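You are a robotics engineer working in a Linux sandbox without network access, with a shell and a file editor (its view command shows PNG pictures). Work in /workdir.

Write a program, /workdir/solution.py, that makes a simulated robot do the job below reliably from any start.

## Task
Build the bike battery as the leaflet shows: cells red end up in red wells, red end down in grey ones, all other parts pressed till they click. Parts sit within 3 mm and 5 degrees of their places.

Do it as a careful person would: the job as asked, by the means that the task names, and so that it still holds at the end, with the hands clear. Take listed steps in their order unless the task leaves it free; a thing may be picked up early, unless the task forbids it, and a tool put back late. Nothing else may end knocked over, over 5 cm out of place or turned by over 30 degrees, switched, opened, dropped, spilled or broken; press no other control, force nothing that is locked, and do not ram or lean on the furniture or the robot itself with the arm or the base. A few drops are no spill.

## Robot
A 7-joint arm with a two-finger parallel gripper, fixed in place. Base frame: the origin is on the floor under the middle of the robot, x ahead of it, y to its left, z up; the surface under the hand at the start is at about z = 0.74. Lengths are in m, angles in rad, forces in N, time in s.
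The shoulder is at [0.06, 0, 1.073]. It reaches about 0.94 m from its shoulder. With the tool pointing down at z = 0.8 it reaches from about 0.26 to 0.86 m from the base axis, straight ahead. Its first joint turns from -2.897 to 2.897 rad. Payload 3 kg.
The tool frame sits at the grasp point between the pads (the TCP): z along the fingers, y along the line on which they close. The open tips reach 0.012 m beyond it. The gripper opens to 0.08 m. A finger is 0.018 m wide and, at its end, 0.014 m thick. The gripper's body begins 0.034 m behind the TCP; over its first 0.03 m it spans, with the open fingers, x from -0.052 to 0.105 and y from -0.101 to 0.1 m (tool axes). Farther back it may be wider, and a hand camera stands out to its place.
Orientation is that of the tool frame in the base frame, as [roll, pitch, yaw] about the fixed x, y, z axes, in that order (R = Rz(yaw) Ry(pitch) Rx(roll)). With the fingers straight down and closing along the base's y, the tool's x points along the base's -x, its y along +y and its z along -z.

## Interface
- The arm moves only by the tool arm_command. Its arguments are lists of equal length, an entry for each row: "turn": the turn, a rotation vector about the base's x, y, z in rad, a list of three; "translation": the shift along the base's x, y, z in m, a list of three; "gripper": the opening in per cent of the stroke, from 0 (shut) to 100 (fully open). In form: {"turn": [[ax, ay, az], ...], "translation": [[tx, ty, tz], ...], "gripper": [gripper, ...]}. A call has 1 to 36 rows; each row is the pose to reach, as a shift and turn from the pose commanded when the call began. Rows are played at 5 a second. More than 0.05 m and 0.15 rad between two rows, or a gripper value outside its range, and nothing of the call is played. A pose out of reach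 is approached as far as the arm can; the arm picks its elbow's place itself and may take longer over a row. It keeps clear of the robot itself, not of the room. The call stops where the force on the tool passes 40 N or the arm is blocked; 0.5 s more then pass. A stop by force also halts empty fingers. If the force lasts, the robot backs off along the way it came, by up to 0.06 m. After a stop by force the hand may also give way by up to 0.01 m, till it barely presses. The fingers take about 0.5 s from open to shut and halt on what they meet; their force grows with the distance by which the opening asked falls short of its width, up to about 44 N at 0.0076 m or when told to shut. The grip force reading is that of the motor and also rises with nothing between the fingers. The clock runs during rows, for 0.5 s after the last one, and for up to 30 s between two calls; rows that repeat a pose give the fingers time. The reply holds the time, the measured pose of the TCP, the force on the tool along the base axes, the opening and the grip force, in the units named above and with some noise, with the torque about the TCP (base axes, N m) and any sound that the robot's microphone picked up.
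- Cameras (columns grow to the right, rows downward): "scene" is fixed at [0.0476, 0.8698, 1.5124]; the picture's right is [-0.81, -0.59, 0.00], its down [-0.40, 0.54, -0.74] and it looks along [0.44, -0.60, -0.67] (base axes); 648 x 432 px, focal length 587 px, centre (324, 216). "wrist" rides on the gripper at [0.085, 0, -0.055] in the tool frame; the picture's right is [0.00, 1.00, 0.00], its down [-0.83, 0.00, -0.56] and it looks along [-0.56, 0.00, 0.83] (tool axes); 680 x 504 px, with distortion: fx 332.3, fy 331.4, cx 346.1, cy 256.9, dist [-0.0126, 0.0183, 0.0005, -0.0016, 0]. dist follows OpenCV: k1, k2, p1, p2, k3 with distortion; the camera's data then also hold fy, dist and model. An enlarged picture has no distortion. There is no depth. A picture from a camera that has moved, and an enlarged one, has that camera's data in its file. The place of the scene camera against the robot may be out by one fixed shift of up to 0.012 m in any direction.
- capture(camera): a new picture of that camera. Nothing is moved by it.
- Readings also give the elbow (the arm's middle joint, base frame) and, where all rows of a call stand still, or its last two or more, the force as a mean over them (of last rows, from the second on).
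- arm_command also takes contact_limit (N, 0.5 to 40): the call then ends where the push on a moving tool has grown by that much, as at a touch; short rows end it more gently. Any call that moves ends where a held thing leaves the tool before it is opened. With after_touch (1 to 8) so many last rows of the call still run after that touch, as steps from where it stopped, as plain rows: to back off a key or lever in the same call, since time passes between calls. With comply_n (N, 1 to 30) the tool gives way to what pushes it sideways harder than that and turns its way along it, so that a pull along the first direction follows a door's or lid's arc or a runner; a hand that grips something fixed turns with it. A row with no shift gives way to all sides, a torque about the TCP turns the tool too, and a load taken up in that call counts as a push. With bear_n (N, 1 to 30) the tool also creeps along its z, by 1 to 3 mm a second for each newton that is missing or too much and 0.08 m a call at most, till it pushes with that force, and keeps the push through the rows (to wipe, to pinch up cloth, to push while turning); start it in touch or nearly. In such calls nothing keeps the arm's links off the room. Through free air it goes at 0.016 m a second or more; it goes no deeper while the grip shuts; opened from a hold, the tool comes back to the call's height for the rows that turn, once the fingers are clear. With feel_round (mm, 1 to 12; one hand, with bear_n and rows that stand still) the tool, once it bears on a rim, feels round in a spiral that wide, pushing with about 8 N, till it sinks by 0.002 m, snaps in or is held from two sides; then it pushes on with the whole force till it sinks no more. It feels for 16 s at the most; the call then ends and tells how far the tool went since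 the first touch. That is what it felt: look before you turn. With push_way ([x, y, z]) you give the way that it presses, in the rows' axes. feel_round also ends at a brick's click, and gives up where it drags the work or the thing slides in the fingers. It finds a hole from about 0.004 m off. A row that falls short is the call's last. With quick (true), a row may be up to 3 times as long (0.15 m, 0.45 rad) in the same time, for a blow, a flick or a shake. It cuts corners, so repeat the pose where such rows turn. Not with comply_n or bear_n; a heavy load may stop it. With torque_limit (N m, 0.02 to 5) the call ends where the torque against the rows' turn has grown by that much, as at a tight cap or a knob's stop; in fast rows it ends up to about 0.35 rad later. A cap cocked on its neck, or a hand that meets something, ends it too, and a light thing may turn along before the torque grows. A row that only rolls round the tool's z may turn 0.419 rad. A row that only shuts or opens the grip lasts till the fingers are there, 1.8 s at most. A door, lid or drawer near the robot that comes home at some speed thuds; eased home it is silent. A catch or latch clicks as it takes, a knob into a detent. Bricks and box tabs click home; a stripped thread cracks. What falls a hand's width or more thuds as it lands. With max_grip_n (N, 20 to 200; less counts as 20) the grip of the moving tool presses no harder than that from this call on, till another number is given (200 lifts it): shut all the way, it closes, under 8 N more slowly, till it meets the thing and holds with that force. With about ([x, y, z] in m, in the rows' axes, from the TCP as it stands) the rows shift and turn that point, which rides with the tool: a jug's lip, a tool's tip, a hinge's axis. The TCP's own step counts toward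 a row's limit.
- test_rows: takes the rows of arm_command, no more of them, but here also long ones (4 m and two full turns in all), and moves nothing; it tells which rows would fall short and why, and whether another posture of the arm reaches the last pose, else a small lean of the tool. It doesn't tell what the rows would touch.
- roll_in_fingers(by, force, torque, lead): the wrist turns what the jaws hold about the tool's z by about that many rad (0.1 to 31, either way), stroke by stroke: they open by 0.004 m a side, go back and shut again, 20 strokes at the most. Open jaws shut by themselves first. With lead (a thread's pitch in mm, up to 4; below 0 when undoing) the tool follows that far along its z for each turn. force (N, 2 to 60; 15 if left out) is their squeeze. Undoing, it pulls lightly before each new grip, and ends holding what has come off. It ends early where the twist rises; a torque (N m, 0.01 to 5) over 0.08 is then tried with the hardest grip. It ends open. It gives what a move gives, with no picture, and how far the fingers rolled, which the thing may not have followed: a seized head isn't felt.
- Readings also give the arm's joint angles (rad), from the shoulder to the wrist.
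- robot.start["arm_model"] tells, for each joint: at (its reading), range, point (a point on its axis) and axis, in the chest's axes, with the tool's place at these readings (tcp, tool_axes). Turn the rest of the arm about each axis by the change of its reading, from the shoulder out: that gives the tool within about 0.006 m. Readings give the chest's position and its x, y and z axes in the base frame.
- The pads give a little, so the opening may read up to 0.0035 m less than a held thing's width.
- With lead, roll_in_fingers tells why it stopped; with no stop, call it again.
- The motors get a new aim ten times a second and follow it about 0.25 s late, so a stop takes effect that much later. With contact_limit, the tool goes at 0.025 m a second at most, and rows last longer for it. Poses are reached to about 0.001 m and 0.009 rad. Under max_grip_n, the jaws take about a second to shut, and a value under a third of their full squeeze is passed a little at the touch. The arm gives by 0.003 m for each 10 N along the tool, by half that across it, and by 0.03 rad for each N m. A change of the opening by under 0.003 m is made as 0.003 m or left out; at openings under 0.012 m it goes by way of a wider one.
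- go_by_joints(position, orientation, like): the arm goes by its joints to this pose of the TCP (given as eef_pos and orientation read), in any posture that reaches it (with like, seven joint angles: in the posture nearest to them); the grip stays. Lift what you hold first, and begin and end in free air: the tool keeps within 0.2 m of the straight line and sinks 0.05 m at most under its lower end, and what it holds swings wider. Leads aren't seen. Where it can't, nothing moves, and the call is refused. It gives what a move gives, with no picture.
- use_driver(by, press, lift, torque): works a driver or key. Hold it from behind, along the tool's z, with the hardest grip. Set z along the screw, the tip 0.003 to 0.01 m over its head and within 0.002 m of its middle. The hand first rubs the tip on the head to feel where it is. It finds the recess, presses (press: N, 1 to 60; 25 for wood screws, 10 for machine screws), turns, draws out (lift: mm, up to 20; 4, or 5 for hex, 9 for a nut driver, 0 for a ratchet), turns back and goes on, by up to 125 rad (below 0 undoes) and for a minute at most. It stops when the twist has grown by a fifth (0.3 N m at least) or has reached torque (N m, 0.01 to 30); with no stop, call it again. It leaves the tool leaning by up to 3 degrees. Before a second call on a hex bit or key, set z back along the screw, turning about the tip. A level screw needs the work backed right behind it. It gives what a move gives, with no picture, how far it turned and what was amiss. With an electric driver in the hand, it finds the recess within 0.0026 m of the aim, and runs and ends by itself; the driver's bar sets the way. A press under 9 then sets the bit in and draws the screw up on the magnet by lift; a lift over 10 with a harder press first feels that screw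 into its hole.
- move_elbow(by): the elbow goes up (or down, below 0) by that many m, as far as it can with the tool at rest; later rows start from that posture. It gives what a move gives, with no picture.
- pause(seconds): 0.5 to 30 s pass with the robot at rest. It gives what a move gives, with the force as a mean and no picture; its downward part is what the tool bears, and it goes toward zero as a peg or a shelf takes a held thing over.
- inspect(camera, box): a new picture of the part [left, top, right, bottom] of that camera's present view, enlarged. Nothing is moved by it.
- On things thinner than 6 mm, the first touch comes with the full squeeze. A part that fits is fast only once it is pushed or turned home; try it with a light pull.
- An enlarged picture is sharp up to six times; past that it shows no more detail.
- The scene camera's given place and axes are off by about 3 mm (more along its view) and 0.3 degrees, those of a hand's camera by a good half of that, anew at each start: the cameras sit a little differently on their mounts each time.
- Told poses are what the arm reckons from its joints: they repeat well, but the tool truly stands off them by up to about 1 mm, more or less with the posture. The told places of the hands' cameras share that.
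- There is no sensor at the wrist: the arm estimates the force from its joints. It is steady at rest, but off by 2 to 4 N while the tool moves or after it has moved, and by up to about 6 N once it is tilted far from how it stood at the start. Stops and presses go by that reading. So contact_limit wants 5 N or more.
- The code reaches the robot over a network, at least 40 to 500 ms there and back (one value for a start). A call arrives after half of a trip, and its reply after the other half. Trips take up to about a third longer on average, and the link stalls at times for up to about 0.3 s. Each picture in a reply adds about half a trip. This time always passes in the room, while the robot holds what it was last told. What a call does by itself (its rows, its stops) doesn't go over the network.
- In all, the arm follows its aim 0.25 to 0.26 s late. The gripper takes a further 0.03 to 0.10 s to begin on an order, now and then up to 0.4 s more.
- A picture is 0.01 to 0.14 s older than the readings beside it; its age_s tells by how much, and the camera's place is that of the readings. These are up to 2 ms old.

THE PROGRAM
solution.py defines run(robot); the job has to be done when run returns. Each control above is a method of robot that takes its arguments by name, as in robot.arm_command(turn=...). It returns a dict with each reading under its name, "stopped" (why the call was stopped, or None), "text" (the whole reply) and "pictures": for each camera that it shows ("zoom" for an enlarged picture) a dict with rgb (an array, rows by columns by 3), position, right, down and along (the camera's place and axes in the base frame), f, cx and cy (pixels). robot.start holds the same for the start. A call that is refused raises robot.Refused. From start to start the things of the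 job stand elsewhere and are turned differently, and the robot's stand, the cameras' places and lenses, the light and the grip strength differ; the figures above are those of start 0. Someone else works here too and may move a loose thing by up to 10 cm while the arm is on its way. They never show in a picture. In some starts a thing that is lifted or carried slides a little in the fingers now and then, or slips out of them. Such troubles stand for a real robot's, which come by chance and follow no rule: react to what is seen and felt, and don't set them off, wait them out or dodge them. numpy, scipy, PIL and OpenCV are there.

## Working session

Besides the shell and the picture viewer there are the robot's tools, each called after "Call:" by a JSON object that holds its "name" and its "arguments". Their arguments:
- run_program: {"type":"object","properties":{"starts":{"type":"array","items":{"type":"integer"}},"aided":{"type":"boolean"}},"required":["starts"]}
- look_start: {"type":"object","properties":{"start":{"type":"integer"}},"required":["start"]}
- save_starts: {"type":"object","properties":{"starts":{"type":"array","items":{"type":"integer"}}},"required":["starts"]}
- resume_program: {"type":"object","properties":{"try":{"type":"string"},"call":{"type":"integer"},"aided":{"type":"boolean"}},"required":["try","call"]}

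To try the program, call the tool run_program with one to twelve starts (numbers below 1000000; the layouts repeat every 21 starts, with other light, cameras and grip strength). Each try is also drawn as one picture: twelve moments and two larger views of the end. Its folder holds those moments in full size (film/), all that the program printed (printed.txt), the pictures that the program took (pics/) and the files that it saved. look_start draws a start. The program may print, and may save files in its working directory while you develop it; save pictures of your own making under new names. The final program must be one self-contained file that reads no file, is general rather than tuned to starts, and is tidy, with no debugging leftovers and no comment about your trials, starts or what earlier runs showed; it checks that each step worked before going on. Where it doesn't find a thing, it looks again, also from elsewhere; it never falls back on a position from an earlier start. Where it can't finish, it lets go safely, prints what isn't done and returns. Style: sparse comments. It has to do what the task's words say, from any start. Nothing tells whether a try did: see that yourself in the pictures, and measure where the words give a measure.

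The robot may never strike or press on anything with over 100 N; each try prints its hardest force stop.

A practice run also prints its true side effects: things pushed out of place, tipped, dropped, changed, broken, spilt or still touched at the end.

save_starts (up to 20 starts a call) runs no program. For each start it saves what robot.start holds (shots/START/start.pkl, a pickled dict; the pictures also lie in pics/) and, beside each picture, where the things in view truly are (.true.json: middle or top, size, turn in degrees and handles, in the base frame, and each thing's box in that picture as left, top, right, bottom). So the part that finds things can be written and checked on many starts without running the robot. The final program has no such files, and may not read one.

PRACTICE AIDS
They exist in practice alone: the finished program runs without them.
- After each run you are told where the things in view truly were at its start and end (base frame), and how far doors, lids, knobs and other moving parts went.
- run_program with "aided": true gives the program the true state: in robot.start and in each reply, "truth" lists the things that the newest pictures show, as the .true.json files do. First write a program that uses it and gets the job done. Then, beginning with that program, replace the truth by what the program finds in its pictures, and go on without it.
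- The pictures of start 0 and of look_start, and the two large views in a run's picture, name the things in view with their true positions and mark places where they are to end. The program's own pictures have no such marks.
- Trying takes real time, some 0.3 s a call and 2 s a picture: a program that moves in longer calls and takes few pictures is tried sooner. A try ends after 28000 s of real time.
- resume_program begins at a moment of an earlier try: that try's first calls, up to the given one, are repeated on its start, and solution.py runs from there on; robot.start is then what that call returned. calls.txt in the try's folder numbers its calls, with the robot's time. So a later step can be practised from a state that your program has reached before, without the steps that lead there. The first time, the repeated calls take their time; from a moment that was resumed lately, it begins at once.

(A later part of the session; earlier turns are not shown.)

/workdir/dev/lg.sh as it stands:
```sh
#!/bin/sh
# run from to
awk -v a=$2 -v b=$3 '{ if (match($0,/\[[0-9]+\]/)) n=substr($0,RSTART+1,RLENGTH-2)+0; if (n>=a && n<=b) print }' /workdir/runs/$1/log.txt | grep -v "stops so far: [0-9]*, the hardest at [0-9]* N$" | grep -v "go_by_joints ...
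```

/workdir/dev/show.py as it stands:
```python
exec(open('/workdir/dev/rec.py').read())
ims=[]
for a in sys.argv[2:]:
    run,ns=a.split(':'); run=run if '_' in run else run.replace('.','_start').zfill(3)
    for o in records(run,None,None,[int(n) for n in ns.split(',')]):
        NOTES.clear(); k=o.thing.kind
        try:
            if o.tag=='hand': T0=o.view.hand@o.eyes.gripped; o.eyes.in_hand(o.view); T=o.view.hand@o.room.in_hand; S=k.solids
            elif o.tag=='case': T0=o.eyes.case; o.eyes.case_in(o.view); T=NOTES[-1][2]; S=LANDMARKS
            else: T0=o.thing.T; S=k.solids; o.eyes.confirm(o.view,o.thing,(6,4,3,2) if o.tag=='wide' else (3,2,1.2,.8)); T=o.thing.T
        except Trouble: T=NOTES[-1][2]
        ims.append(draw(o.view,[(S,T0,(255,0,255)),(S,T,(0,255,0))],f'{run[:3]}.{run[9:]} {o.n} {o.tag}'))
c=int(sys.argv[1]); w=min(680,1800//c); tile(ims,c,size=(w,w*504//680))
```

View /workdir/v/a.png

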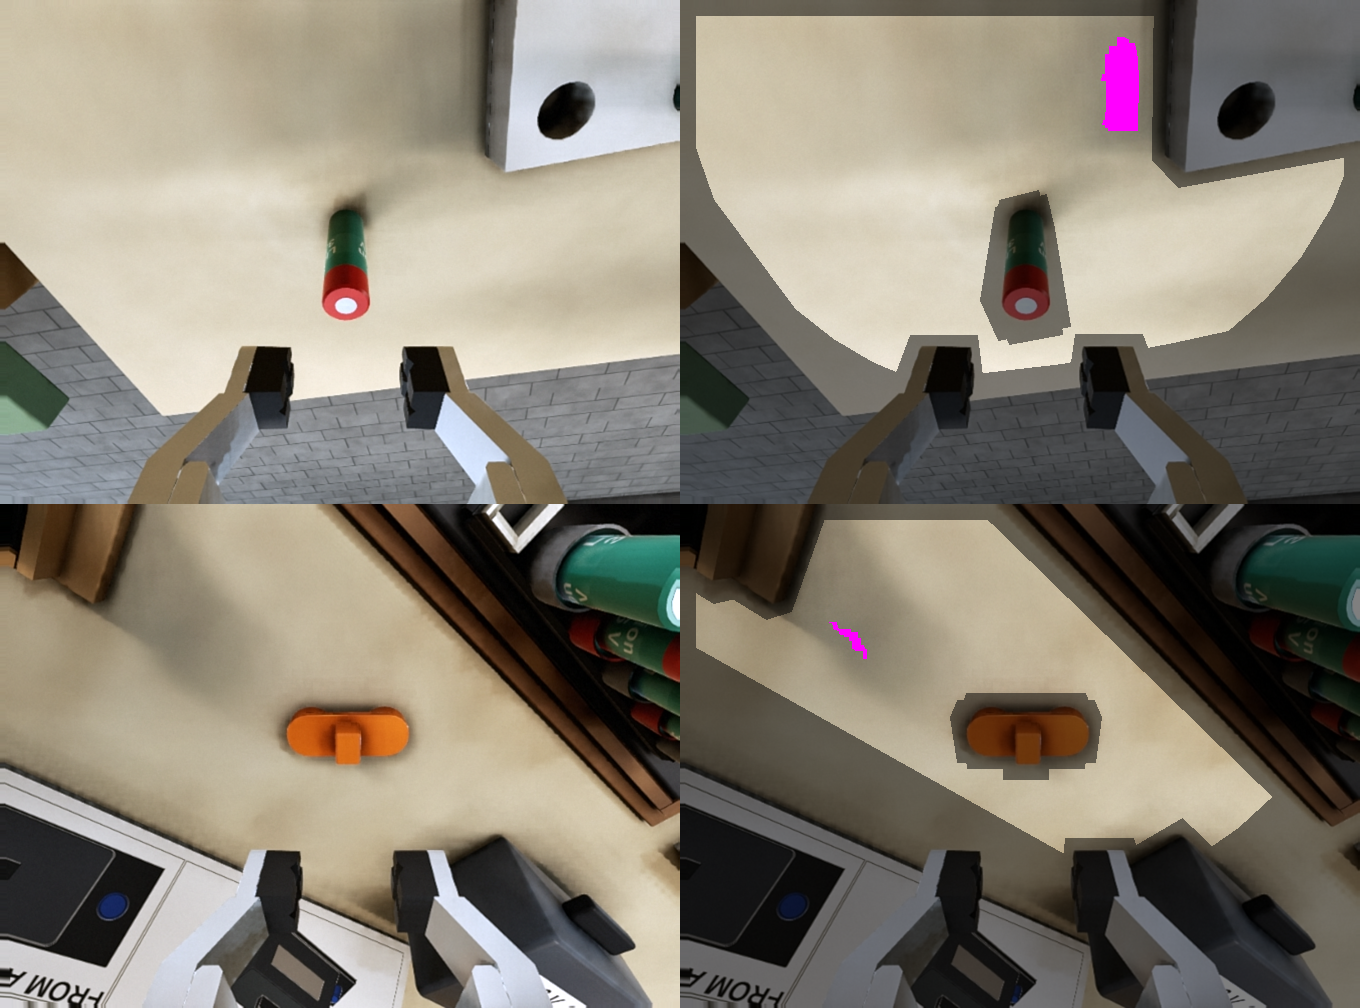

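```bash
cd /workdir && cat src/02_vision.py
```

```text
# ---------------------------------------------------------------- pictures

PLAIN = ("any", "metal", "steel")


def colour_score(rgb, name):
    """How well colours (float, 0..1) match a named colour, from 0 to 1."""
    hsv = cv2.cvtColor(np.ascontiguousarray(rgb, np.float32).reshape(-1, 1, 3), cv2.COLOR_RGB2HSV)
    h, s, v = np.moveaxis(hsv.reshape(rgb.shape), -1, 0)

    def tint(a, b, c, d, pale, full):
        hue = (h - a) % 360 + a
        return ramp(hue, a, b) * ramp(hue, d, c) * ramp(s, pale, full) * ramp(v * s, 0.035, 0.08)

    if name == "red":
        return tint(-28, -16, 10, 16, 0.28, 0.5)
    if name == "teal":
        return tint(108, 128, 185, 200, 0.14, 0.3)
    if name == "orange":
        return np.maximum(tint(10, 16, 39, 45, 0.6, 0.75) * ramp(v, 0.2, 0.35), tint(10, 16, 32, 38, 0.42, 0.52) * ramp(v, 0.82, 0.9))
    if name == "yellow":
        return np.maximum(tint(42, 48, 66, 74, 0.35, 0.55), tint(34, 39, 66, 74, 0.75, 0.88) * ramp(v, 0.85, 0.7))
    if name == "blue":
        return tint(195, 205, 238, 250, 0.3, 0.45)
    if name == "green":
        return tint(75, 92, 146, 156, 0.25, 0.42)
    if name == "board":
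        return np.maximum(tint(75, 92, 146, 156, 0.25, 0.42), ramp(v, 0.3, 0.18))
    if name == "steel":
        return ramp(v, 0.26, 0.38) * ramp(s, 0.45, 0.35)
    if name == "wood":
        return tint(20, 26, 40, 45, 0.33, 0.44) * ramp(s, 0.8, 0.7)
    if name == "table":
        beige = ramp(h, 15, 28) * ramp(h, 75, 62) * ramp(s, 0.04, 0.08) * ramp(v, 0.4, 0.55)
        return np.maximum(beige, ramp(v, 0.88, 0.96)) * ramp(s, 0.42, 0.32)
    if name == "paper":
        return 1 - ramp(h, 15, 28) * ramp(h, 75, 62) * ramp(s, 0.075, 0.125) * ramp(v, 0.3, 0.45)
    if name == "dark":
        return ramp(v * s, 0.17, 0.11) * ramp(v, 0.72, 0.55) * (1 - ramp(s, 0.2, 0.3) * ramp(v, 0.16, 0.28))
    if name in ("white", "label"):
        return ramp(s, 0.125, 0.075) * ramp(v, 0.5, 0.65)
    return np.ones_like(v)


def balance(rgb):
    """Gains that take the colour cast out of a picture, judged by the beige table."""
    h, s, v = cv2.cvtColor(rgb / np.float32(255), cv2.COLOR_RGB2HSV).reshape(-1, 3).T
    table = (h > 25) & (h < 70) & (s > 0.07) & (s < 0.48) & (v > np.median(v) * 0.9)
    if table.mean() < 0.05:
        return np.ones(3)
    gains = np.array([1.064, 1, 0.862]) / np.median(rgb.reshape(-1, 3)[table], 0)
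    return gains / gains.min()


class View:
    """A picture, freed of distortion, with its camera: `given` is that camera's pose as it came, `T` as corrected."""

    def __init__(self, picture, gains=np.ones(3)):
        rgb = picture["rgb"]
        self.size = np.array(rgb.shape[1::-1])
        self.f = np.array([picture["f"], picture.get("fy", picture["f"])])
        self.c = np.array([picture["cx"], picture["cy"]]) - 0.5
        self.K = np.array([[self.f[0], 0, self.c[0]], [0, self.f[1], self.c[1]], [0, 0, 1]])
        self.border = 0
        if np.any(picture.get("dist", 0)):
            maps = cv2.initUndistortRectifyMap(self.K, np.array(picture["dist"]), None, self.K, rgb.shape[1::-1], cv2.CV_32FC1)
            rgb = cv2.remap(rgb, *maps, cv2.INTER_CUBIC, borderMode=cv2.BORDER_REPLICATE)
            self.border = 12
        self.rgb = np.minimum(rgb * np.float32(gains / 255), 1)
        self.T = self.given = frame(np.array(picture["down"]), picture["along"], picture["position"])
        self.hidden = []
        self.scores = {}

    def project(self, points, T=None):
        T = self.T if T is None else T
        P = (points - T[:3, 3]) @ T[:3, :3]
        return P[..., :2] / np.maximum(P[..., 2:], 1e-3) * self.f + self.c

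    def depth(self, points):
        return (points - self.T[:3, 3]) @ self.T[:3, 2]

    def on_level(self, pixels, z):
        rays = np.c_[(np.asarray(pixels) - self.c) / self.f, np.ones(len(pixels))] @ self.T[:3, :3].T
        return self.T[:3, 3] + rays * ((z - self.T[2, 3]) / np.minimum(rays[:, 2], -1e-3))[:, None]

    def inside(self, pixels, border=0):
        return np.all((pixels >= self.border + border) & (pixels <= self.size - 1 - self.border - border), -1)

    def at(self, pixels):
        u, v = np.clip(pixels.round(), 0, self.size - 1).astype(int).T
        return self.rgb[v, u]

    def strips(self, pixels, normals, offsets):
        along = np.c_[-normals[:, 1], normals[:, 0]]
        grids = [((pixels + side * along)[:, None] + offsets[:, None] * normals[:, None]).astype(np.float32) for side in (-1, 0, 1)]
        return sum(cv2.remap(self.rgb, g[..., 0], g[..., 1], cv2.INTER_LINEAR, borderMode=cv2.BORDER_REPLICATE) for g in grids) / 3

    def mask(self, clouds):
        """The pixels that convex bodies, given by their corners, take up."""
        mask = np.zeros(self.size[::-1], np.uint8)
        for points in clouds:
            depth = self.depth(points) - 0.01
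            front, behind = np.flatnonzero(depth > 0), np.flatnonzero(depth <= 0)
            i, j = np.repeat(front, len(behind)), np.tile(behind, len(front))
            cut = points[i] + (points[j] - points[i]) * (depth[i] / (depth[i] - depth[j]))[:, None]
            if len(front):
                cv2.fillConvexPoly(mask, cv2.convexHull(self.project(np.vstack([points[front], cut])).astype(np.int32)), 1)
        return mask

    def silhouette(self, shapes):
        return self.mask(apply(T, solid.points) for solids, T in shapes for solid in solids)

    def free(self, others=()):
        """The pixels that neither the fingers nor the other things take up; what lies in front of those stays free."""
        mask = np.pad(np.ones(self.size[::-1] - 2 * self.border, np.uint8), self.border)
        mask = cv2.erode(mask & (1 - self.silhouette(self.hidden)), np.ones((9, 9), np.uint8))
        for solids, T in others:
            own = np.any([self.score(colour) > 100 for colour in {s.colour for s in solids} - set(PLAIN)], 0).astype(np.uint8)
            mask &= 1 - (self.silhouette([(solids, T)]) & cv2.morphologyEx(own, cv2.MORPH_CLOSE, np.ones((7, 7), np.uint8)))
        return mask

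    def score(self, name):
        if name not in self.scores:
            self.scores[name] = (255 * colour_score(self.rgb, name)).astype(np.uint8)
        return self.scores[name]


class Solid:
    """A convex piece of a thing, in the thing's own axes."""

    def __init__(self, points, colour=None):
        self.points = np.asarray(points, float)
        self.colour = colour
        self.planes = np.unique(ConvexHull(self.points).equations.round(7), axis=0)
        self.middle = self.points.mean(0)
        self.radius = np.linalg.norm(self.points - self.middle, axis=1).max()

    def depth(self, points):
        return -(points @ self.planes[:, :3].T + self.planes[:, 3]).max(-1)

    def cuts(self, eye, points, grow):
        """Where the lines from the eye (0) through the points (1) enter the piece; inf if they miss it."""
        rays = points - eye
        entry = np.full(len(points), np.inf)
        to = self.middle - eye
        near = to @ to - (rays @ to) ** 2 / (rays * rays).sum(1) < (self.radius + 2 * abs(grow)) ** 2
        if near.any():
            gap = self.planes[:, :3] @ eye + self.planes[:, 3] - grow
            slope = rays[near] @ self.planes[:, :3].T
            t = -gap / np.where(np.abs(slope) < 1e-12, 1e-12, slope)
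            first = np.where(slope < 0, t, -np.inf).max(1)
            last = np.where(slope >= 0, t, np.inf).min(1)
            entry[near] = np.where((first < last) & (last > 0), first, np.inf)
        return entry


def block(size, at=(0, 0, 0), colour=None, rounded=0.0):
    corners = np.array(list(itertools.product((-1, 1), repeat=3)))
    ball = np.array([unit(np.array(v, float)) for v in itertools.product((0, 1, 2), repeat=3) if max(v) == 2])
    inner = np.array(size) / 2 - rounded
    points = corners[:, None] * (inner + rounded * ball) if rounded else corners * inner
    return Solid((points.reshape(-1, 3) + at) * MM, colour)


def drum(profile, centres=((0, 0),), colour=None):
    """Rings of (diameter, height) round one or more upright axes."""
    a = np.arange(40) * np.pi / 20
    rings = [np.c_[x + d / 2 * np.cos(a), y + d / 2 * np.sin(a), z + 0 * a] for d, z in profile for x, y in centres]
    return Solid(np.vstack(rings) * MM, colour)


def outline(view, solids, T, others, spacing):
    """Visible points on the outlines of the coloured pieces: places in the thing's axes, image normals, pieces."""
    eye = apply(inv(T), view.T[:3, 3])
    found = []
    for k, solid in enumerate(solids):
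        world = apply(T, solid.points)
        if solid.colour is None or view.depth(world).min() < 0.02:
            continue
        pixels = view.project(world)
        ring = cv2.convexHull(pixels.astype(np.float32), returnPoints=False)[:, 0]
        a, b = ring, np.roll(ring, -1)
        side = pixels[b] - pixels[a]
        length = np.linalg.norm(side, axis=1) + 1e-9
        ends = np.cumsum(length)
        at = np.arange(spacing / 2, ends[-1], max(spacing, ends[-1] / 400))
        i = np.searchsorted(ends, at)
        t = (1 - (ends[i] - at) / length[i])[:, None]
        points = solid.points[a[i]] * (1 - t) + solid.points[b[i]] * t
        normals = np.c_[side[i, 1], -side[i, 0]] / length[i, None]
        normals *= np.sign((normals * (pixels[a[i]] - pixels.mean(0))).sum(1))[:, None]
        keep = view.inside(view.project(apply(T, points)), 4)
        for j, other in enumerate(solids):
            if j != k and keep.any():
                same = other.colour == solid.colour != "rim"
                keep &= other.cuts(eye, points, 0.3 * MM if same else -0.3 * MM) > (1e6 if same else 0.999)
        found.append((points[keep], normals[keep], np.full(keep.sum(), k)))
    if not found:
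        return np.zeros((0, 3)), np.zeros((0, 2)), np.zeros(0, int)
    points, normals, piece = (np.concatenate(f) for f in zip(*found))
    keep = ~covered(view, apply(T, points), others)
    return points[keep], normals[keep], piece[keep]


def covered(view, points, others=()):
    """Which points lie behind the fingers or behind other things, given as (pieces, pose)."""
    hidden = np.zeros(len(points), bool)
    for solids, T in itertools.chain(view.hidden, others):
        back = inv(T)
        eye, local = apply(back, view.T[:3, 3]), apply(back, points)
        for solid in solids:
            hidden |= solid.cuts(eye, local, 0.6 * MM) < 0.995
    return hidden


def find_edges(view, pixels, normals, colours, reach):
    """Looks along the normals for the step out of each piece's colour. Gives offsets in pixels and weights."""
    step = max(0.5, reach / 24)
    n = int(np.ceil(reach / step))
    pad = int(np.ceil(2.5 / step)) + 1
    t = np.arange(-n - pad, n + pad + 1) * step
    strips = view.strips(pixels, normals, t)
    match = np.zeros(strips.shape[:2])
    for name in set(colours):
        match[colours == name] = colour_score(strips[colours == name], name)
    slope = ndimage.gaussian_filter1d(strips, max(1, 0.8 / step), axis=1, order=1, mode="nearest") / step
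    strength = np.linalg.norm(slope, axis=2)
    inner, outer = match[:, :-2 * pad], match[:, 2 * pad:]
    middle = strength[:, pad:-pad]
    peak = (middle >= strength[:, pad - 1:-pad - 1]) & (middle >= strength[:, pad + 1:len(t) - pad + 1])
    change = np.where(np.isin(colours, PLAIN + ("label",))[:, None], 1, np.maximum(inner - outer, 0))
    paler = ramp(strips[:, 2 * pad:].mean(2) - strips[:, :-2 * pad].mean(2), 0.02, 0.08)
    change = np.maximum(change, 0.6 * paler * (colours == "dark")[:, None])
    merit = peak * change * middle / (middle + 0.03 / max(1, step))
    return summit(strength, merit, t, pad, reach, 0.1, 0.45)


def find_ridges(view, pixels, normals, reach, width):
    """Looks along the normals for a thin bright line. Gives offsets in pixels and weights."""
    step = max(0.5, width / 4)
    n, pad = int(np.ceil(reach / step)), int(np.ceil(1.2 * width / step)) + 1
    t = np.arange(-n - pad, n + pad + 1) * step
    light = ndimage.gaussian_filter1d(view.strips(pixels, normals, t).mean(2), 0.3 * width / step, axis=1, mode="nearest")
    middle = light[:, pad:-pad]
    merit = (middle - np.maximum(light[:, :-2 * pad], light[:, 2 * pad:])) / (middle + 0.1)
    peak = (middle >= light[:, pad - 1:-pad - 1]) & (middle >= light[:, pad + 1:len(t) - pad + 1])
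    return summit(light, np.maximum(merit, 0) * peak, t, pad, reach, 0.04, 0.2)


def summit(strength, merit, t, pad, reach, low, high):
    best = (merit * np.exp(-0.7 * (t[pad:-pad] / reach) ** 2)).argmax(1)
    rows = np.arange(len(best))
    a, b, c = (strength[rows, best + pad + k] for k in (-1, 0, 1))
    offset = t[best + pad] + (t[1] - t[0]) * np.clip(0.5 * (a - c) / np.minimum(a - 2 * b + c, -1e-9), -1, 1)
    return offset, ramp(merit[rows, best], low, high)


def measure(view, solids, T, others, reach):
    """Edge points of a thing in one view: places, normals, measured positions along them, weights, m per pixel."""
    scale = max(view.depth(T[:3, 3]), 0.03) / view.f[0]
    points, normals, piece = outline(view, solids, T, others, max(2.5, 0.5 * MM / scale))
    if not len(points):
        return None
    pixels = view.project(apply(T, points))
    colours = np.array([s.colour or "" for s in solids])[piece]
    offset, weight = find_edges(view, pixels, normals, colours, max(reach / scale, 2))
    rims = colours == "rim"
    if rims.any():
        offset[rims], weight[rims] = find_ridges(view, pixels[rims], normals[rims], max(reach / scale, 2), max(1.1 * MM / scale, 1.5))
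    return points, normals, (pixels * normals).sum(1) + offset, weight, scale


def solve(misses, weights, slack, start, width):
    """Robust least squares over x; slack is the spread expected of each entry of start + x."""
    x = np.zeros(len(slack))
    r0 = misses(x)
    free = np.flatnonzero(slack)
    J = np.stack([(misses(np.eye(len(x))[k] * 1e-5) - r0) / 1e-5 for k in free], 1)
    prior = (width / slack[free]) ** 2
    for k in (3, 2, 1.4, 1, 1, 1):
        w = weights / (1 + ((r0 + J @ x[free]) / (k * width)) ** 2) ** 2
        x[free] = -np.linalg.solve((J.T * w) @ J + np.diag(prior), (J.T * w) @ r0 + prior * start[free])
    return x, r0 + J @ x[free]


def fit(views, solids, T, slack, reaches, others=(), hand=None):
    """Moves T till the thing's outline lies on the edges seen. Also gives the share of it that does.

    A thing in the hand moves in the hand's axes, and its edges that run across the picture count most.
    """
    total = np.zeros(6)
    share = 0.0
    axes = shift(T[:3, 3]) if hand is None else hand
    local = inv(axes) @ T

    def moved(x):
        return axes @ shift(total[:3] + x[:3]) @ turn(total[3:] + x[3:]) @ local

    for reach in reaches:
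        seen = [(v, m) for v in views for m in [measure(v, solids, T, others, reach)] if m]
        if not seen or sum(m[3].sum() for _, m in seen) < 6:
            return T, 0.0

        def misses(x):
            return np.concatenate([((v.project(apply(moved(x), m[0])) * m[1]).sum(1) - m[2]) * m[4] for v, m in seen])

        weights = np.concatenate([m[3] for _, m in seen])
        pixel = np.concatenate([np.full(len(m[3]), m[4]) for _, m in seen])
        x, left = solve(misses, weights * min(1, 25 * len(seen) / weights.sum()), np.asarray(slack, float), total,
                        max(reach / 4, 0.6 * pixel.mean()))
        T, total = moved(x), total + x
        counts = None if hand is None else np.concatenate([0.1 + m[1][:, 1] ** 2 for _, m in seen])
        share = np.average((weights > 0.2) & (np.abs(left) < 0.4 * MM + 1.2 * pixel), weights=counts)
    return T, share
```

```bash
cd /workdir && grep -n "not gripped\|40 N" runs/027_start35/log.txt | head -5 | cut -c1-250; grep -n "PLAN" runs/027_start35/log.txt | tail -8
```

```text
259:    [450] arm_command {} at [ 139.87 -111.28   18.  ] F [ 0.3 -0.5  0.7] w 28.8 | stops so far: 1, the hardest at 40 N stopped in row 1: the force on the tool passed its limit at 40 N (the readings are from after the stop); the commanded pose is 
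261:    [451] arm_command {} at [ 139.94 -111.21   18.1 ] F [ 0.4 -0.4  0.4] w 50.0 | stops so far: 1, the hardest at 40 N
262:    [452] arm_command {} at [ 139.59 -111.     61.2 ] F [ 0.8 -0.8 -0.1] w 50.0 | stops so far: 1, the hardest at 40 N
263:Setback: the fuse was not gripped.
264:    [453] arm_command {} at [ 140.15 -110.57  132.8 ] F [ 1.4 -0.9  0.6] w 50.0 | stops so far: 1, the hardest at 40 N
240:[421] t=714 PLAN the control board 2.3 w50 t0o8>t0o8 home=True from [ 110.06 -197.16    8.  ]
255:[441] t=744 PLAN the fuse 8.1 w34 t0o8>t0o8 home=False from [ 143.03 -108.35    4.5 ]
274:[470] t=810 PLAN the fuse 5.8 w29 t15o8>t75o8 home=True from [ 146.91 -104.76    4.5 ]
312:[499] t=887 PLAN the socket cap 1.6 w20 t23o8>t23o8 home=True from [ -83.22 -300.33    0.  ]
347:[524] t=928 PLAN drag 5.2 w34 t0o2>t0o2 home=False from [97.79 45.87 36.3 ]
358:[534] t=968 PLAN the cover 11.8 w3 t35o8>t35o8 home=False from [108.68  36.85  36.33]
384:[557] t=1016 PLAN the cover 4.6 w70 t60o5>t30o5 home=False from [  24.66 -488.9    36.3 ]
410:[580] t=1066 PLAN the cover 0.0 w12 t0o8>t0o8 home=True from [  92.07 -420.01    0.  ]
```

```bash
cd /workdir && dev/lg.sh 027_start35 441 500 260; python dev/show.py 3 027.35:$(grep -E "wide|close|hand" runs/027_start35/log.txt | grep -o "\[4[4-8][0-9]\]" | tr -d '[]' | head -6 | paste -sd,)
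```

```text
[441] t=744 PLAN the fuse 8.1 w34 t0o8>t0o8 home=False from [ 143.03 -108.35    4.5 ]
  [443] wide fuse moved [ 0.05  0.04  0.01 -0.    0.   -0.4 ] share 0.83 like 0.85
  [445] close fuse moved [0.16 0.07 0.01 0.   0.   0.64] share 1.00 like 0.81
  [447] down [ 0.18 -0.24 -0.52 -0.37 -0.22 -0.08]
    [450] {} at [ 139.87 -111.28   18.  ] F [ 0.3 -0.5  0.7] w 28.8 |  stopped in row 1: the force on the tool passed its limit at 40 N (the readings are from after the stop); the commanded pose is now the measured one
  [450] grip 28.799999999999997 0.0
Setback: the fuse was not gripped.
[470] t=810 PLAN the fuse 5.8 w29 t15o8>t75o8 home=True from [ 146.91 -104.76    4.5 ]
  [475] wide fuse moved [-0.3  -0.02 -0.01  0.    0.   -0.05] share 0.94 like 1.00
  [477] close fuse moved [ 0.31  0.31 -0.1   0.    0.    0.01] share 0.89 like 1.00
  [479] down [-0.31  0.18 -0.18 -0.12  0.19 -0.09]
  [482] grip 28.400000000000002 38.9
  [484] hand moved [ 0.18  0.01  0.07 -0.1  -0.06  0.07] share 1.00 like 0.92
  [487] hand moved [ 0.21  0.02  0.16 -0.08  0.08  0.06] share 1.00 like 0.83
  [488] case [ 0.1   0.09 -0.12  0.    0.   -0.02] share 0.70
    [492] {'contact_limit': 7} at [   1.13 -125.77   53.5 ] F [1.  0.4 1.1] w 28.4 |  stopped in row 8: touch
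  [492] touch [ 0.74  0.79  5.15 -0.04  0.09  0.24] [1.  0.4 1.1]
  [493] press [-0.2 -0.5  0. ] [0.47 1.31 5.7 ] 0
  [494] press [ 0.  -0.4 -0.1] [-1.31 -1.4  11.42] 0
  [495] press [-0.1 -0.1 -1.4] [-0.49 -1.74 14.64] 0
  [496] press [ 0.  -0.3 -4.8] [-0.46 -1.37 11.92] 1
  [497] seated [0.34 0.09 0.45 0.15 0.07 0.14] [0.8 2.3 1.6]
[499] t=887 PLAN the socket cap 1.6 w20 t23o8>t23o8 home=True from [ -83.22 -300.33    0.  ]
```

View /workdir/v/a.png

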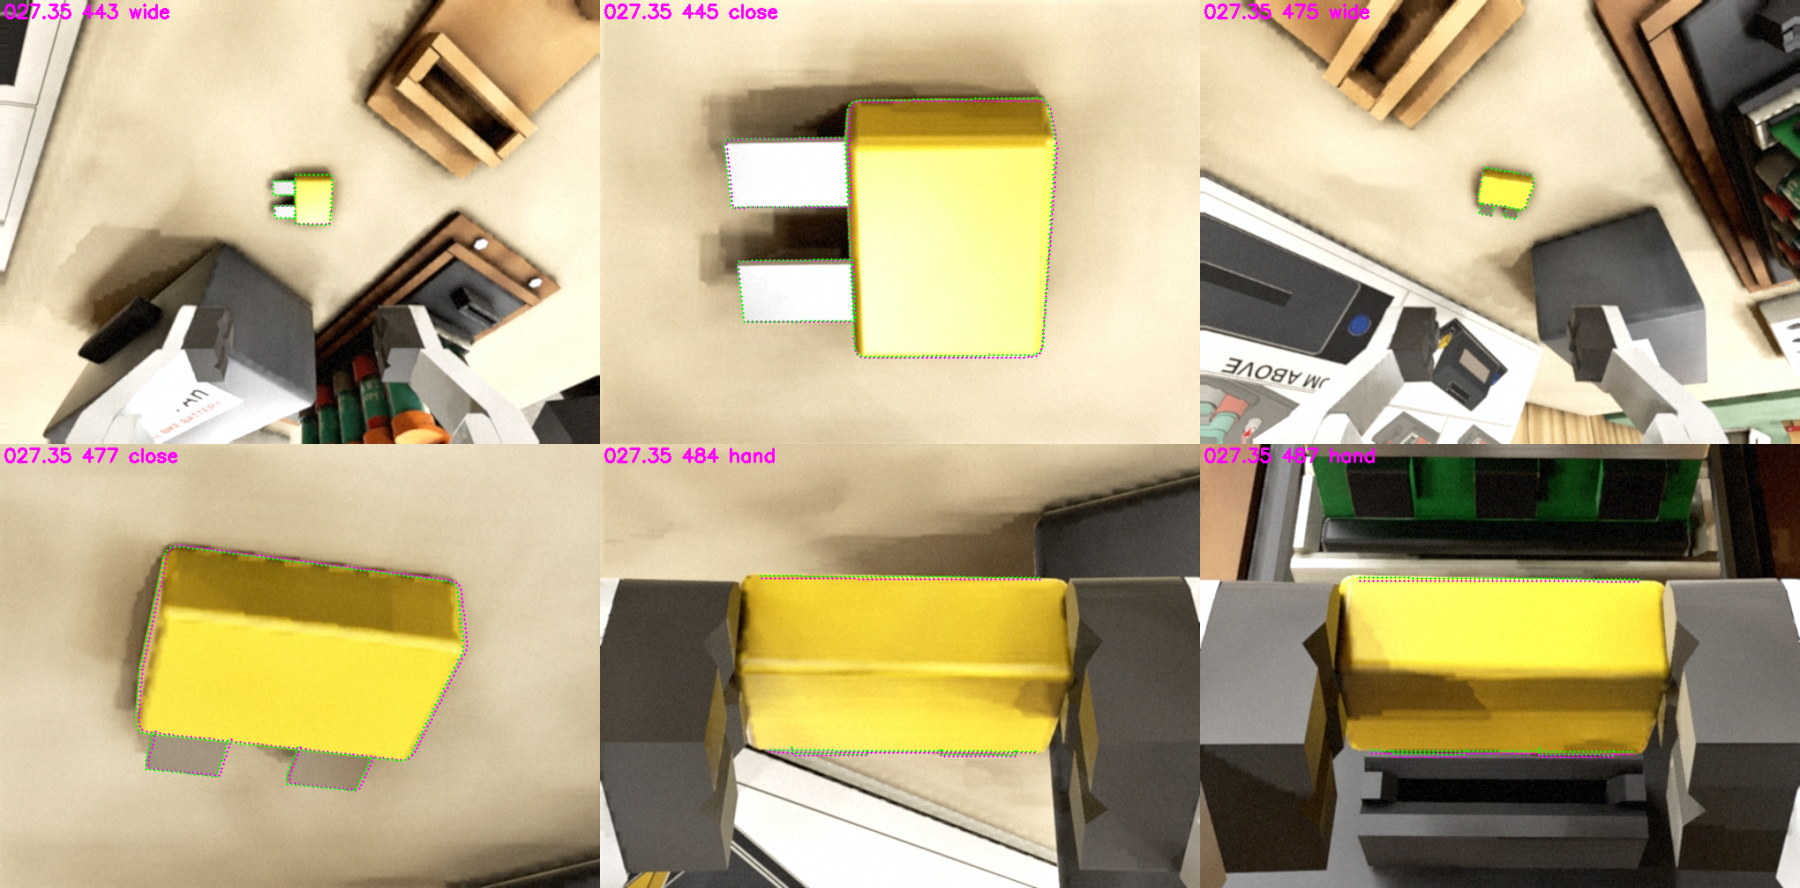

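```bash
cd /workdir && cat src/08_plan.py
```

```text
# ---------------------------------------------------------------- planning grips

class Grip:
    """The tool's pose in a thing's axes. `fits` tells whether the thing can be put in its place with it."""

    def __init__(self, T, width, cost=0.0, fits=True, least=None):
        self.T, self.width, self.cost, self.fits = T, width, cost, fits
        self.least = (least or width) - 3.7 * MM


def grips_at(point, back, close, lean, width, cost, fits=True, aside=0.0):
    """Both ways round of a grip whose hand leans from `back` about the closing line; the point is in mm."""
    side = np.cross(close, back) * np.sign(lean)
    z = -(back * np.cos(lean * DEG) + side * abs(np.sin(lean * DEG)))
    return [Grip(frame(s * close, z, (point + aside * side) * MM), width * MM, cost, fits) for s in (1, -1)]


def tip_reach(lean):
    """How far, in mm, the fingertips reach beyond the TCP in a direction that far from their own."""
    s, c = abs(np.sin(lean * DEG)), abs(np.cos(lean * DEG))
    return max(7.5 * s + 12 * c, 9.5 * (s + c))


def rough_grips(point, closings, distances=(1, 6, 9.5, 12)):
    """Grips from all round, good for laying a thing down elsewhere."""
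    return [g for close, width in closings for angle in np.arange(0, 360, 22.5) * DEG for away in distances
            for back in [apply(turn(close * angle), np.roll(close, 1))]
            for g in grips_at(point + away * back, back, close, 0, width, 2 + away / 20, False)]


def make_grips():
    leans = np.arange(-90, 91, 15)
    slight = leans[np.abs(leans) <= 45]
    cell = [g for end in (Z, -Z) for lean in (0, 10, 20, 30, 38, 45, 60, 75, 90) for depth, aside in ((7, 0), (14, 0), (12, 6.5), (22, 6.5), (32, 6.5))
            if lean >= 45 or not aside
            for g in grips_at(end * (32.5 - depth), end, Y, lean, 18, lean / 60 + aside / 20 + abs(depth - 12) / 50, True, aside)]
    cell += [g for lean in (-30, -15, 0, 15, 30) for g in grips_at(X * 6.5, X, Z, lean, 65, 2, False)]
    bridge = [g for lean in leans[np.abs(leans) <= 60] for close, width, cost in ((Y, 12, 0), (X, 18, 0.6))
              for g in grips_at(Z * (11.4 + tip_reach(lean)), Z, close, lean, width, cost + abs(lean) / 30, True,
                                5 * abs(np.sin(lean * DEG)))]
    bridge += rough_grips(Z * 5, ((X, 24.4), (Y, 62.4))) + rough_grips(Z * 11.5, ((Z, 23.1),))
    bridge += rough_grips(Z * 18, ((Y, 12), (X, 18)), (6, 9.5, 12))
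    board = [g for lean in slight for height in (48, 54) for g in grips_at(Z * height, Z, Y, lean, 50, abs(lean) / 30 + height / 30)]
    board += [g for lean in (45, 60, 75) for s in (1, -1) for g in grips_at(Z * 45, Z, Y, s * lean, 50, 4, True, 10.4)]
    board += [g for lean in slight for g in grips_at(Z * 48, Z, X, lean, 10, 3 + abs(lean) / 30)]
    board += rough_grips(Z * 28, ((Y, 50), (Z, 56))) + rough_grips(Z * 46, ((X, 10),), (1, 12)) + rough_grips(Z * 7, ((X, 10),), (1, 12))
    fuse = [g for lean in leans for g in grips_at(Z * 15, Z, Y, lean, 29.2, abs(lean) / 90)]
    fuse += [g for lean in (45, 50, 55, 60, 67, 75, 90) for s in (1, -1) for height in (16, 20.5)
             for g in grips_at(Z * height, Z, Y, s * lean, 29.2, lean / 90 + height / 10 - 1, True, 10.8)]
    fuse += rough_grips(Z * 10.5, ((X, 9), (Y, 29.2))) + rough_grips(Z * 4.25, ((Z, 33.5),))
    cap = [g for lean in np.r_[0:30:7.5, 30:61:15] for extra in (4, 6.5)
           for g in grips_at(Z * (extra + tip_reach(lean)), Z, Y, lean, 19.9, lean / 40 + extra / 10, True, 4 * np.sin(lean * DEG))]
    cap += rough_grips(Z * 8.8, ((Y, 19.9), (Z, 17.6)))
    cover = [g for lean in (-15, 0, 15) for g in grips_at(Z * (91.3 + tip_reach(lean)), Z, X, lean, 11.5, abs(lean) / 15)]
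    cover += [g for lean in leans for aside in (0, 4, 7)
              for g in grips_at(Z * (91.3 + tip_reach(lean)), Z, Y, lean, 70, 1 + aside / 10, False, aside)]
    cover += [g for end in (-1, 1) for lean in (-55, -45, -30, 30, 45, 55) for aside in (-8, 0, 8)
              for g in grips_at(np.array([0, end * 82, 4]), -Z, Y, lean, 3, 2, False, aside)]
    found = {CELL: cell, BRIDGE: bridge, BOARD: board, FUSE: fuse, CAP: cap, COVER: cover}
    return {kind: [g for g in grips if PALM.at(g.T).gaps(kind.boxes).min() > 0
                   and (kind is not COVER or finger_boxes(g.width, g.width + 0.016).at(g.T).gaps(COVER_WALLS).min() > 0)]
            for kind, grips in found.items()}


GRIPS = make_grips()
DRAGS = [g for along in (-45, 0, 45) for angle in np.arange(0, 360, 30) * DEG for lean in (0, 20, 40)
         for close in [np.array([0, np.cos(angle), np.sin(angle)])] for up in (X, -X)
         for g in grips_at(up * (37 + tip_reach(lean)) + Y * along + Z * 45, up, close, lean, 34, lean / 40 + abs(along) / 30, False)]
PRESSES = {kind: [g for lean, aside in ((0, 0), (15, -4), (-15, -4), (30, -0.5), (-30, -0.5))
                  for g in grips_at(Z * (kind.points[:, 2].max() / MM + tip_reach(lean)), Z, Y, lean, 0, abs(lean) / 15, True, aside)]
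           for kind in GRIPS}
ASKEW = {BRIDGE: (12, 24), FUSE: (12,)}
SIDES = ((0.008, 0.0), (0.005, 0.1), (0.003, 0.4), (0.0017, 1.0))
BACK = 0.045
HOP = 3


def twins(kind, T):
    """The poses in which a thing looks the same as in T."""
    if kind.round:
        if abs(T[2, 2]) < 0.97:
            T = frame(np.cross(Z, T[:3, 2]), T[:3, 2], T[:3, 3])
        return np.array([T @ turn(Z * a * DEG) for a in range(0, 360, 15)])
    return np.array([T, T @ turn(Z * np.pi)])


def costs(holds):
    return np.array([h.cost for h in holds])


def tightness(gaps, ample):
    return np.where(gaps > 0, ramp(gaps, ample, 0) ** 2, np.inf)


class Hold:
    """A grip on a thing at a pose, with the arm's posture and the opening that there is room for."""

    def __init__(self, cost, grip=None, T=None, q=None, opening=None):
        self.cost, self.grip, self.T, self.q, self.opening = cost, grip, T, q, opening
        self.home = False
        self.fall = np.eye(4)

    @property
    def tool(self):
        return self.T @ self.grip.T


class Planner:
    def __init__(self, room):
        self.room, self.kin = room, room.kin
        self.failed = []
        self.reserved = []

    def holds(self, poses, grips, but=(), lift=0.05, sides=SIDES):
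        """For each grip the best hold on a thing that is at one of the poses."""
        room, best = self.room, [Hold(np.inf)] * len(grips)
        obstacles = room.obstacles(but)
        obstacles = obstacles.some(obstacles.distance(poses[:, :3, 3]).min(0) < 0.45)
        tools = (poses[:, None] @ np.array([g.T for g in grips])).reshape(-1, 4, 4)
        width = np.tile([g.width for g in grips], len(poses))
        cost = np.where(tools[:, 2, 2] < 0.05, 0.6 * (1 + tools[:, 2, 2]), np.inf)
        opening = np.zeros(len(tools))
        cost[np.isfinite(cost)] += tightness(room.gaps(PALM, tools[np.isfinite(cost)], obstacles), 0.012)
        for w in np.unique(width):
            left = np.flatnonzero(np.isfinite(cost) & (width == w))
            left = left[room.gaps(finger_boxes(w), tools[left], Boxes.spanning()) > 0]
            extra = np.full(len(tools), np.inf)
            for side, price in sides:
                wide = min(w + 2 * side, STROKE)
                left = left[extra[left] > price]
                gaps = [room.gaps(finger_boxes(w, wide), tools[left] @ shift(0, 0, -k), obstacles, False) for k in (0, 0.02)]
                offer = price + tightness(np.min(gaps, 0), 0.003)
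                better = offer < extra[left]
                extra[left[better]], opening[left[better]] = offer[better], wide
            cost[width == w] += extra[width == w]
        left = np.flatnonzero(np.isfinite(cost))
        q = np.full((len(tools), 7), np.nan)
        q[left] = self.kin.solve_all(tools[left])
        left = left[np.isfinite(q[left, 0])]
        cost[left] += self.kin.strain(q[left]) + tightness(room.arm_gaps(q[left], obstacles, None), 0.02)
        left = left[np.isfinite(cost[left])]
        for moved in (tools[left] @ shift(0, 0, -BACK), shift(0, 0, lift / 2) @ tools[left], shift(0, 0, lift) @ tools[left]):
            cost[left] += np.where(room.gaps(PALM, moved, obstacles) > 0, 0, np.inf)
        for k in sorted(left, key=lambda k: cost[k]):
            number = k % len(grips)
            if cost[k] < best[number].cost:
                total = cost[k] + self.access(tools[k], q[k], lift)
                if total < best[number].cost:
                    best[number] = Hold(total, grips[number], poses[k // len(grips)], q[k], opening[k])
        return best

    def access(self, tool, q, lift):
        """The cost of coming to a pose from behind and from above; it grows where that has failed more than once."""
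        ways = [[shift(0, 0, up) @ T for up in (0, 0.04, 0.08)] for T in (tool @ shift(0, 0, -BACK), shift(0, 0, lift) @ tool)]
        failures = sum(far < 0.015 and turned < 20 * DEG for far, turned in (apart(tool, T) for T in self.failed))
        return max((np.inf, 3, 1, 0)[self.kin.follows(q, way)] for way in ways) + 2 * max(failures - 1, 0)

    def picks(self, thing, but=()):
        """Holds on a thing where it is. A small thing may be taken askew: the fingers turn it as they close."""
        kind, grips = thing.kind, GRIPS[thing.kind]
        best = self.holds(twins(kind, thing.T), grips, [thing, *but])
        for angle in ASKEW.get(kind, ()) if thing.level else ():
            turned = [shift(thing.middle()) @ turn(Z * a * DEG) @ shift(-thing.middle()) @ thing.T for a in (angle, -angle)]
            others = self.holds(np.vstack([twins(kind, T) for T in turned]), grips, [thing, *but], sides=SIDES[:1])
            for hold in (h for h in others if h.grip):
                hold.cost += 1 + angle / 12 if hold.grip.width < 0.04 else np.inf
            best = [min(pair, key=lambda h: h.cost) for pair in zip(best, others)]
        return best

    def homes(self, thing, place, grips, but=()):
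        holds = self.holds(twins(thing.kind, place.T), grips, [thing, *but], place.lift)
        for hold in holds:
            hold.home = True
        return [h if g.fits else Hold(np.inf) for h, g in zip(holds, grips)]

    def spots(self, thing, rest):
        """Poses on free parts of the table: two in easy reach and one nearby. The flat fuse may also lie on the empty tray."""
        room, kind = self.room, thing.kind
        poses = np.array([shift(p) for p in room.surface]) @ rest
        taken = Boxes.join([room.obstacles([thing])] + self.reserved)
        free = kind.boxes.at(poses).gaps(taken, 0.11).reshape(len(poses), -1).min(1)
        inside = room.inland(room.surface[:, None] + apply(rest, kind.points[::7]) * (1, 1, 0)).min(1)
        reach = np.linalg.norm((room.surface - self.kin.shoulder)[:, :2], axis=1)
        merit = free + 1.6 * np.minimum(inside, 0.05) + 0.4 * np.minimum(inside, 0.18) - 0.6 * np.maximum(np.abs(reach - 0.55) - 0.09, 0)
        merit[(free < 0.012) | (inside < 0.015)] = -np.inf
        found = []
        for pull, room_round in ((0.25, 0.06), (0.03, 0.15), (0.03, 0)):
            if np.isfinite(merit.max()):
                best = (merit - pull * np.linalg.norm(room.surface - thing.middle(), axis=1)).argmax()
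                found.append(poses[best])
                merit[np.linalg.norm(room.surface - room.surface[best], axis=1) < room_round] = -np.inf
        if kind is FUSE:
            found += [shift(apply(t.T, np.array([0, y, 0.024]))) @ rest for t in room.things if t.kind is TRAY for y in (-0.07, 0.07)]
        return found

    def rests(self, thing):
        """Poses in which the thing can be laid down."""
        kind = thing.kind
        return [T for rest in kind.stable for yaw in range(0, 360 if abs(rest[2, 2]) < 0.99 else 30 if kind.round else 180, 30)
                for T in self.spots(thing, turn(Z * yaw * DEG) @ rest)]

    def risk(self, thing, T):
        """The cost of carrying a thing to a pose: the way's length, the nearness of the table's edge and, if it is parked, of the case."""
        room, points = self.room, apply(T, thing.kind.points)
        way = np.linalg.norm(apply(T, thing.kind.middle) - thing.middle())
        crowding = ramp(room.things[0].boxes().distance(points).min(), 0.1, 0.02) if self.reserved else 0
        return 2 * way + 2 * ramp(room.inland(points).min(), 0.18, 0.02) + 2 * crowding

    def tipped(self, thing, T, grips):
        """Holds that let go of a thing while it stands on an edge, from where it drops into the pose T."""
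        kind, points = thing.kind, apply(T, thing.kind.points)
        low = points[points[:, 2] < points[:, 2].min() + MM]
        axes = [unit(axis * (1, 1, 0)) for axis in T[:3, :3].T if abs(axis[2]) < 0.5]
        if kind.round:
            axes = [heading(a * DEG) for a in range(0, 180, 30)] if abs(T[2, 2]) > 0.99 else axes[:1]
        found = [[Hold(np.inf)] * len(grips)]
        for axis in axes + [-a for a in axes]:
            edge = low[(low @ np.cross(axis, Z)).argmax()]
            arm = edge - apply(T, kind.middle)
            angle = min(np.arctan2(arm @ np.cross(axis, Z), -arm[2]) - 12 * DEG, 32 * DEG)
            if angle > 15 * DEG:
                tip = shift(edge) @ turn(axis * angle) @ shift(-edge)
                tip = shift(0, 0, edge[2] - apply(tip, points)[:, 2].min()) @ tip
                found.append(self.holds(twins(kind, tip @ T), grips, [thing]))
                for hold in found[-1]:
                    hold.cost, hold.fall = hold.cost + 2, inv(tip)
        return [min(holds, key=lambda h: h.cost) for holds in zip(*found)]

    def move(self, thing, place, held=None, park=False):
        """The next move towards a place: its cost, a hold on the thing where it is and one where it goes."""
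        grips = GRIPS[thing.kind] + ([held] if held else [])
        price = np.array([g.cost for g in grips])
        here = [Hold(0 if g is held else np.inf) for g in grips] if held else self.picks(thing)
        best = np.inf, None, None
        if not np.isfinite(costs(here).min()):
            return best
        there = self.homes(thing, place, grips)
        home = costs(there) + price
        if not park:
            k = (costs(here) + home).argmin()
            best = costs(here)[k] + home[k], here[k], there[k]
        rests = self.rests(thing) if best[0] > 2 * HOP and (park or np.isfinite(home.min())) else []
        if not rests:
            return best
        holds = [self.holds(twins(thing.kind, T), grips, [thing]) for T in rests]
        up = np.array([costs(h) for h in holds])
        for tip in (False, True):
            useful = np.flatnonzero(np.isfinite(np.vstack([costs(here), up])).any(0))
            for row, T in zip(holds, rests if tip else ()):
                for k, hold in zip(useful, self.tipped(thing, T, [grips[k] for k in useful])):
                    row[k] = min(row[k], hold, key=lambda h: h.cost)
            down = np.array([costs(h) + self.risk(thing, T) for h, T in zip(holds, rests)])
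            left = np.minimum((up + home).min(1), 20 if park else np.inf)
            for _ in range(3):
                left = np.minimum(left, (up + price + (down + left[:, None]).min(0)).min(1) + HOP)
            total = costs(here) + price + down + left[:, None] + HOP
            r, k = np.unravel_index(total.argmin(), total.shape)
            if total[r, k] < best[0]:
                best = total[r, k], here[k], holds[r][k]
            if np.isfinite(best[0]) or thing.kind in (CELL, COVER):
                break
        return best

    def aside(self, thing, grip):
        """A hold that sets a held thing down anywhere: on one of its faces if that can be done, else as it is held; or None."""
        holds = [self.holds(twins(thing.kind, T), [grip], [thing])[0] for T in self.rests(thing)]
        if not np.isfinite(costs(holds).min(initial=np.inf)):
            R = pose((self.room.arm.T @ inv(grip.T))[:3, :3])
            fingers = finger_boxes(grip.width).at(R @ grip.T).lowest().min() - apply(R, thing.kind.points)[:, 2].min()
            holds = [self.holds(T[None], [grip], [thing])[0] for yaw in range(0, 360, 45)
                     for T in self.spots(thing, thing.kind.resting(turn(Z * yaw * DEG) @ R, max(0, 0.002 - fingers)))]
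        return min((h for h in holds if h.grip), key=lambda h: h.cost + self.risk(thing, h.T), default=None)

    def lying_in(self, place):
        """The loose things that lie in a place or in the way down to it."""
        shaft = place.kind.boxes.at([shift(0, 0, k * place.lift) @ place.T for k in (0, 0.5, 1)])
        return [t for t in self.room.things if t.kind in GRIPS and not t.placed and t.boxes().gaps(shaft).min() < 0.5 * MM]

    def blockers(self, thing, place):
        """The fewest loose things that must go before a thing can be put in its place. Reserves the room that this takes."""
        def easiest(gone):
            return [min(holds, key=lambda h: h.cost) for holds in (self.picks(thing, gone), self.homes(thing, place, GRIPS[thing.kind], gone))]

        def possible(gone):
            return np.isfinite(costs(easiest(gone)).sum())

        def distance(other):
            return other.boxes().distance(np.array([thing.middle(), place.T[:3, 3]])).min()

        gone = sorted((t for t in self.room.things if t.kind in GRIPS and not t.placed and t is not thing and distance(t) < 0.3),
                      key=distance, reverse=True)
        if not possible(gone):
            return []
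        for other in list(gone):
            if possible([t for t in gone if t is not other]):
                gone.remove(other)
        for hold in easiest(gone) if gone else ():
            forearm, wrist, tool = self.kin.frames(hold.q)[:, 0]
            hand = Boxes.join([PALM, finger_boxes(hold.grip.width, hold.opening)])
            self.reserved += [FOREARM.at(forearm), WRIST.at(wrist), hand.at([tool, tool @ shift(0, 0, -BACK), shift(0, 0, place.lift) @ tool])]
        return gone

    def snatch(self, thing):
        """A hold from any free side on a thing in a tight spot, or None. The fingers may turn the thing as they close."""
        points, grips = apply(thing.T, thing.kind.points), []
        narrowest = np.ptp(thing.kind.points, axis=0).min()
        for yaw, lean, tilt in itertools.product(range(0, 360, 15), (0, -20, 20, -40, 40), (0, -20, 20)):
            tool = shift(thing.middle()) @ frame(heading(yaw * DEG), -Z) @ turn(X * tilt * DEG) @ turn(Y * lean * DEG)
            across = apply(inv(tool), points)[:, 1]
            width = np.ceil(np.ptp(across) / 0.002) * 0.002
            square = np.abs(tool[:3, 1] @ thing.T[:3, 2]) if thing.kind.round else np.abs(tool[:3, 1] @ thing.T[:3, :3]).max()
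            for aside, short in itertools.product((0, -5, 5), (0, 5, 9)) if width < 0.075 else ():
                cost = abs(lean) / 40 + abs(tilt) / 15 + abs(aside) / 5 + short / 10 + 12 * min(square, 1 - square)
                T = tool @ shift(aside * MM, (across.min() + across.max()) / 2, -short * MM)
                grips.append(Grip(inv(thing.T) @ T, width, cost, False, narrowest))
        return min((h for h in self.holds(thing.T[None], grips, [thing]) if h.grip), key=lambda h: h.cost + h.grip.cost, default=None)

    def drag(self, thing):
        """Holds at both ends of a short slide over the table that brings the lying cover to where it can be taken."""
        room, middle = self.room, thing.middle()
        grips = [g for g in DRAGS if (thing.T @ g.T)[2, 2] < 0]
        here = self.holds(thing.T[None], grips, [thing], sides=SIDES[-1:])
        obstacles = room.obstacles([thing])
        least = min(thing.boxes().gaps(obstacles).min(), 0.006) - 0.001
        slides = [(far + 0.05 * abs(angle), shift(middle + far * heading(way)) @ turn(Z * angle) @ shift(-middle) @ thing.T)
                  for far in (0.02, 0.04, 0.07, 0.1, 0.14) for way in np.arange(0, 360, 30) * DEG
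                  for angle in np.array([0, -20, 20, -40, 40]) * DEG]
        best = np.inf, None, None
        for length, T in sorted(slides, key=lambda s: s[0]):
            path = [between(thing.T, T, k) for k in np.linspace(0.2, 1, 5)]
            if 30 * length > best[0] or thing.kind.boxes.at(path).gaps(obstacles).min() < least:
                continue
            ease = np.sort(costs(self.holds(T[None], GRIPS[thing.kind], [thing])) + [g.cost for g in GRIPS[thing.kind]])[1]
            if 30 * length + ease < best[0] and room.inland(apply(T, thing.kind.points)).min() > 0.01:
                there = self.holds(T[None], grips, [thing], sides=SIDES[-1:])
                total = costs(here) + costs(there) + [g.cost for g in grips] + 30 * length + ease
                if total.min() < best[0]:
                    best = total.min(), here[total.argmin()], there[total.argmin()]
        return best
```

```bash
cd /workdir && for f in runs/0[12]*/log.txt; do grep -A9 "PLAN the fuse.* w34" $f | grep -E "PLAN the fuse.* w34|grip |Setback" | sed "s|^|${f:5:12} |" | cut -c1-130; done; echo; grep -c "stranger" runs/02[1-7]*/log.txt | grep -v ":0"; echo; grep -h "passed its limit" runs/02[1-7]*/log.txt | cut -c1-110 | head -20
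```

```text
014_start4/l [382] t=542 PLAN the fuse 7.9 w34 t0o8>t0o8 home=False from [ 170.28 -133.66    4.5 ]
014_start4/l   [389] grip 32.199999999999996 49.2
018_start14/ [417] t=585 PLAN the fuse 7.8 w34 t0o8>t0o8 home=False from [ 142.9  -108.14    4.5 ]
018_start14/ Setback: the fuse is not where it was.
018_start14/   [451] grip 27.900000000000002 47.0
019_start18/ [555] t=866 PLAN the fuse 9.8 w34 t23o8>t23o8 home=False from [79.93 23.42  4.5 ]
019_start18/   [564] grip 32.599999999999994 42.9
021_start16/ [442] t=841 PLAN the fuse 7.6 w34 t23o8>t23o8 home=False from [110.88  99.34   4.5 ]
022_start25/ [415] t=664 PLAN the fuse 7.5 w34 t0o8>t0o8 home=False from [ 170.09 -133.89    4.5 ]
022_start25/   [422] grip 32.4 44.5
027_start35/ [441] t=744 PLAN the fuse 8.1 w34 t0o8>t0o8 home=False from [ 143.03 -108.35    4.5 ]
027_start35/   [450] grip 28.799999999999997 0.0
027_start35/ Setback: the fuse was not gripped.

runs/023_start24/log.txt:2
runs/027_start34/log.txt:4

    [260] go_by_joints {} at [-14.61 -45.42 103.55] F [-2.8  0.5  4.7] w 11.2 | stops so far: 1, the hardest a
    [207] arm_command {} at [19.61  0.76 72.35] F [-1.7  0.1 -0.6] w 24.3 | stops so far: 1, the hardest at 40
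    [464] arm_command {} at [  11.7  -166.83   18.61] F [0.3 1.6 0.3] w 68.0 | stops so far: 1, the hardest at
    [450] arm_command {} at [ 139.87 -111.28   18.  ] F [ 0.3 -0.5  0.7] w 28.8 | stops so far: 1, the hardest
```

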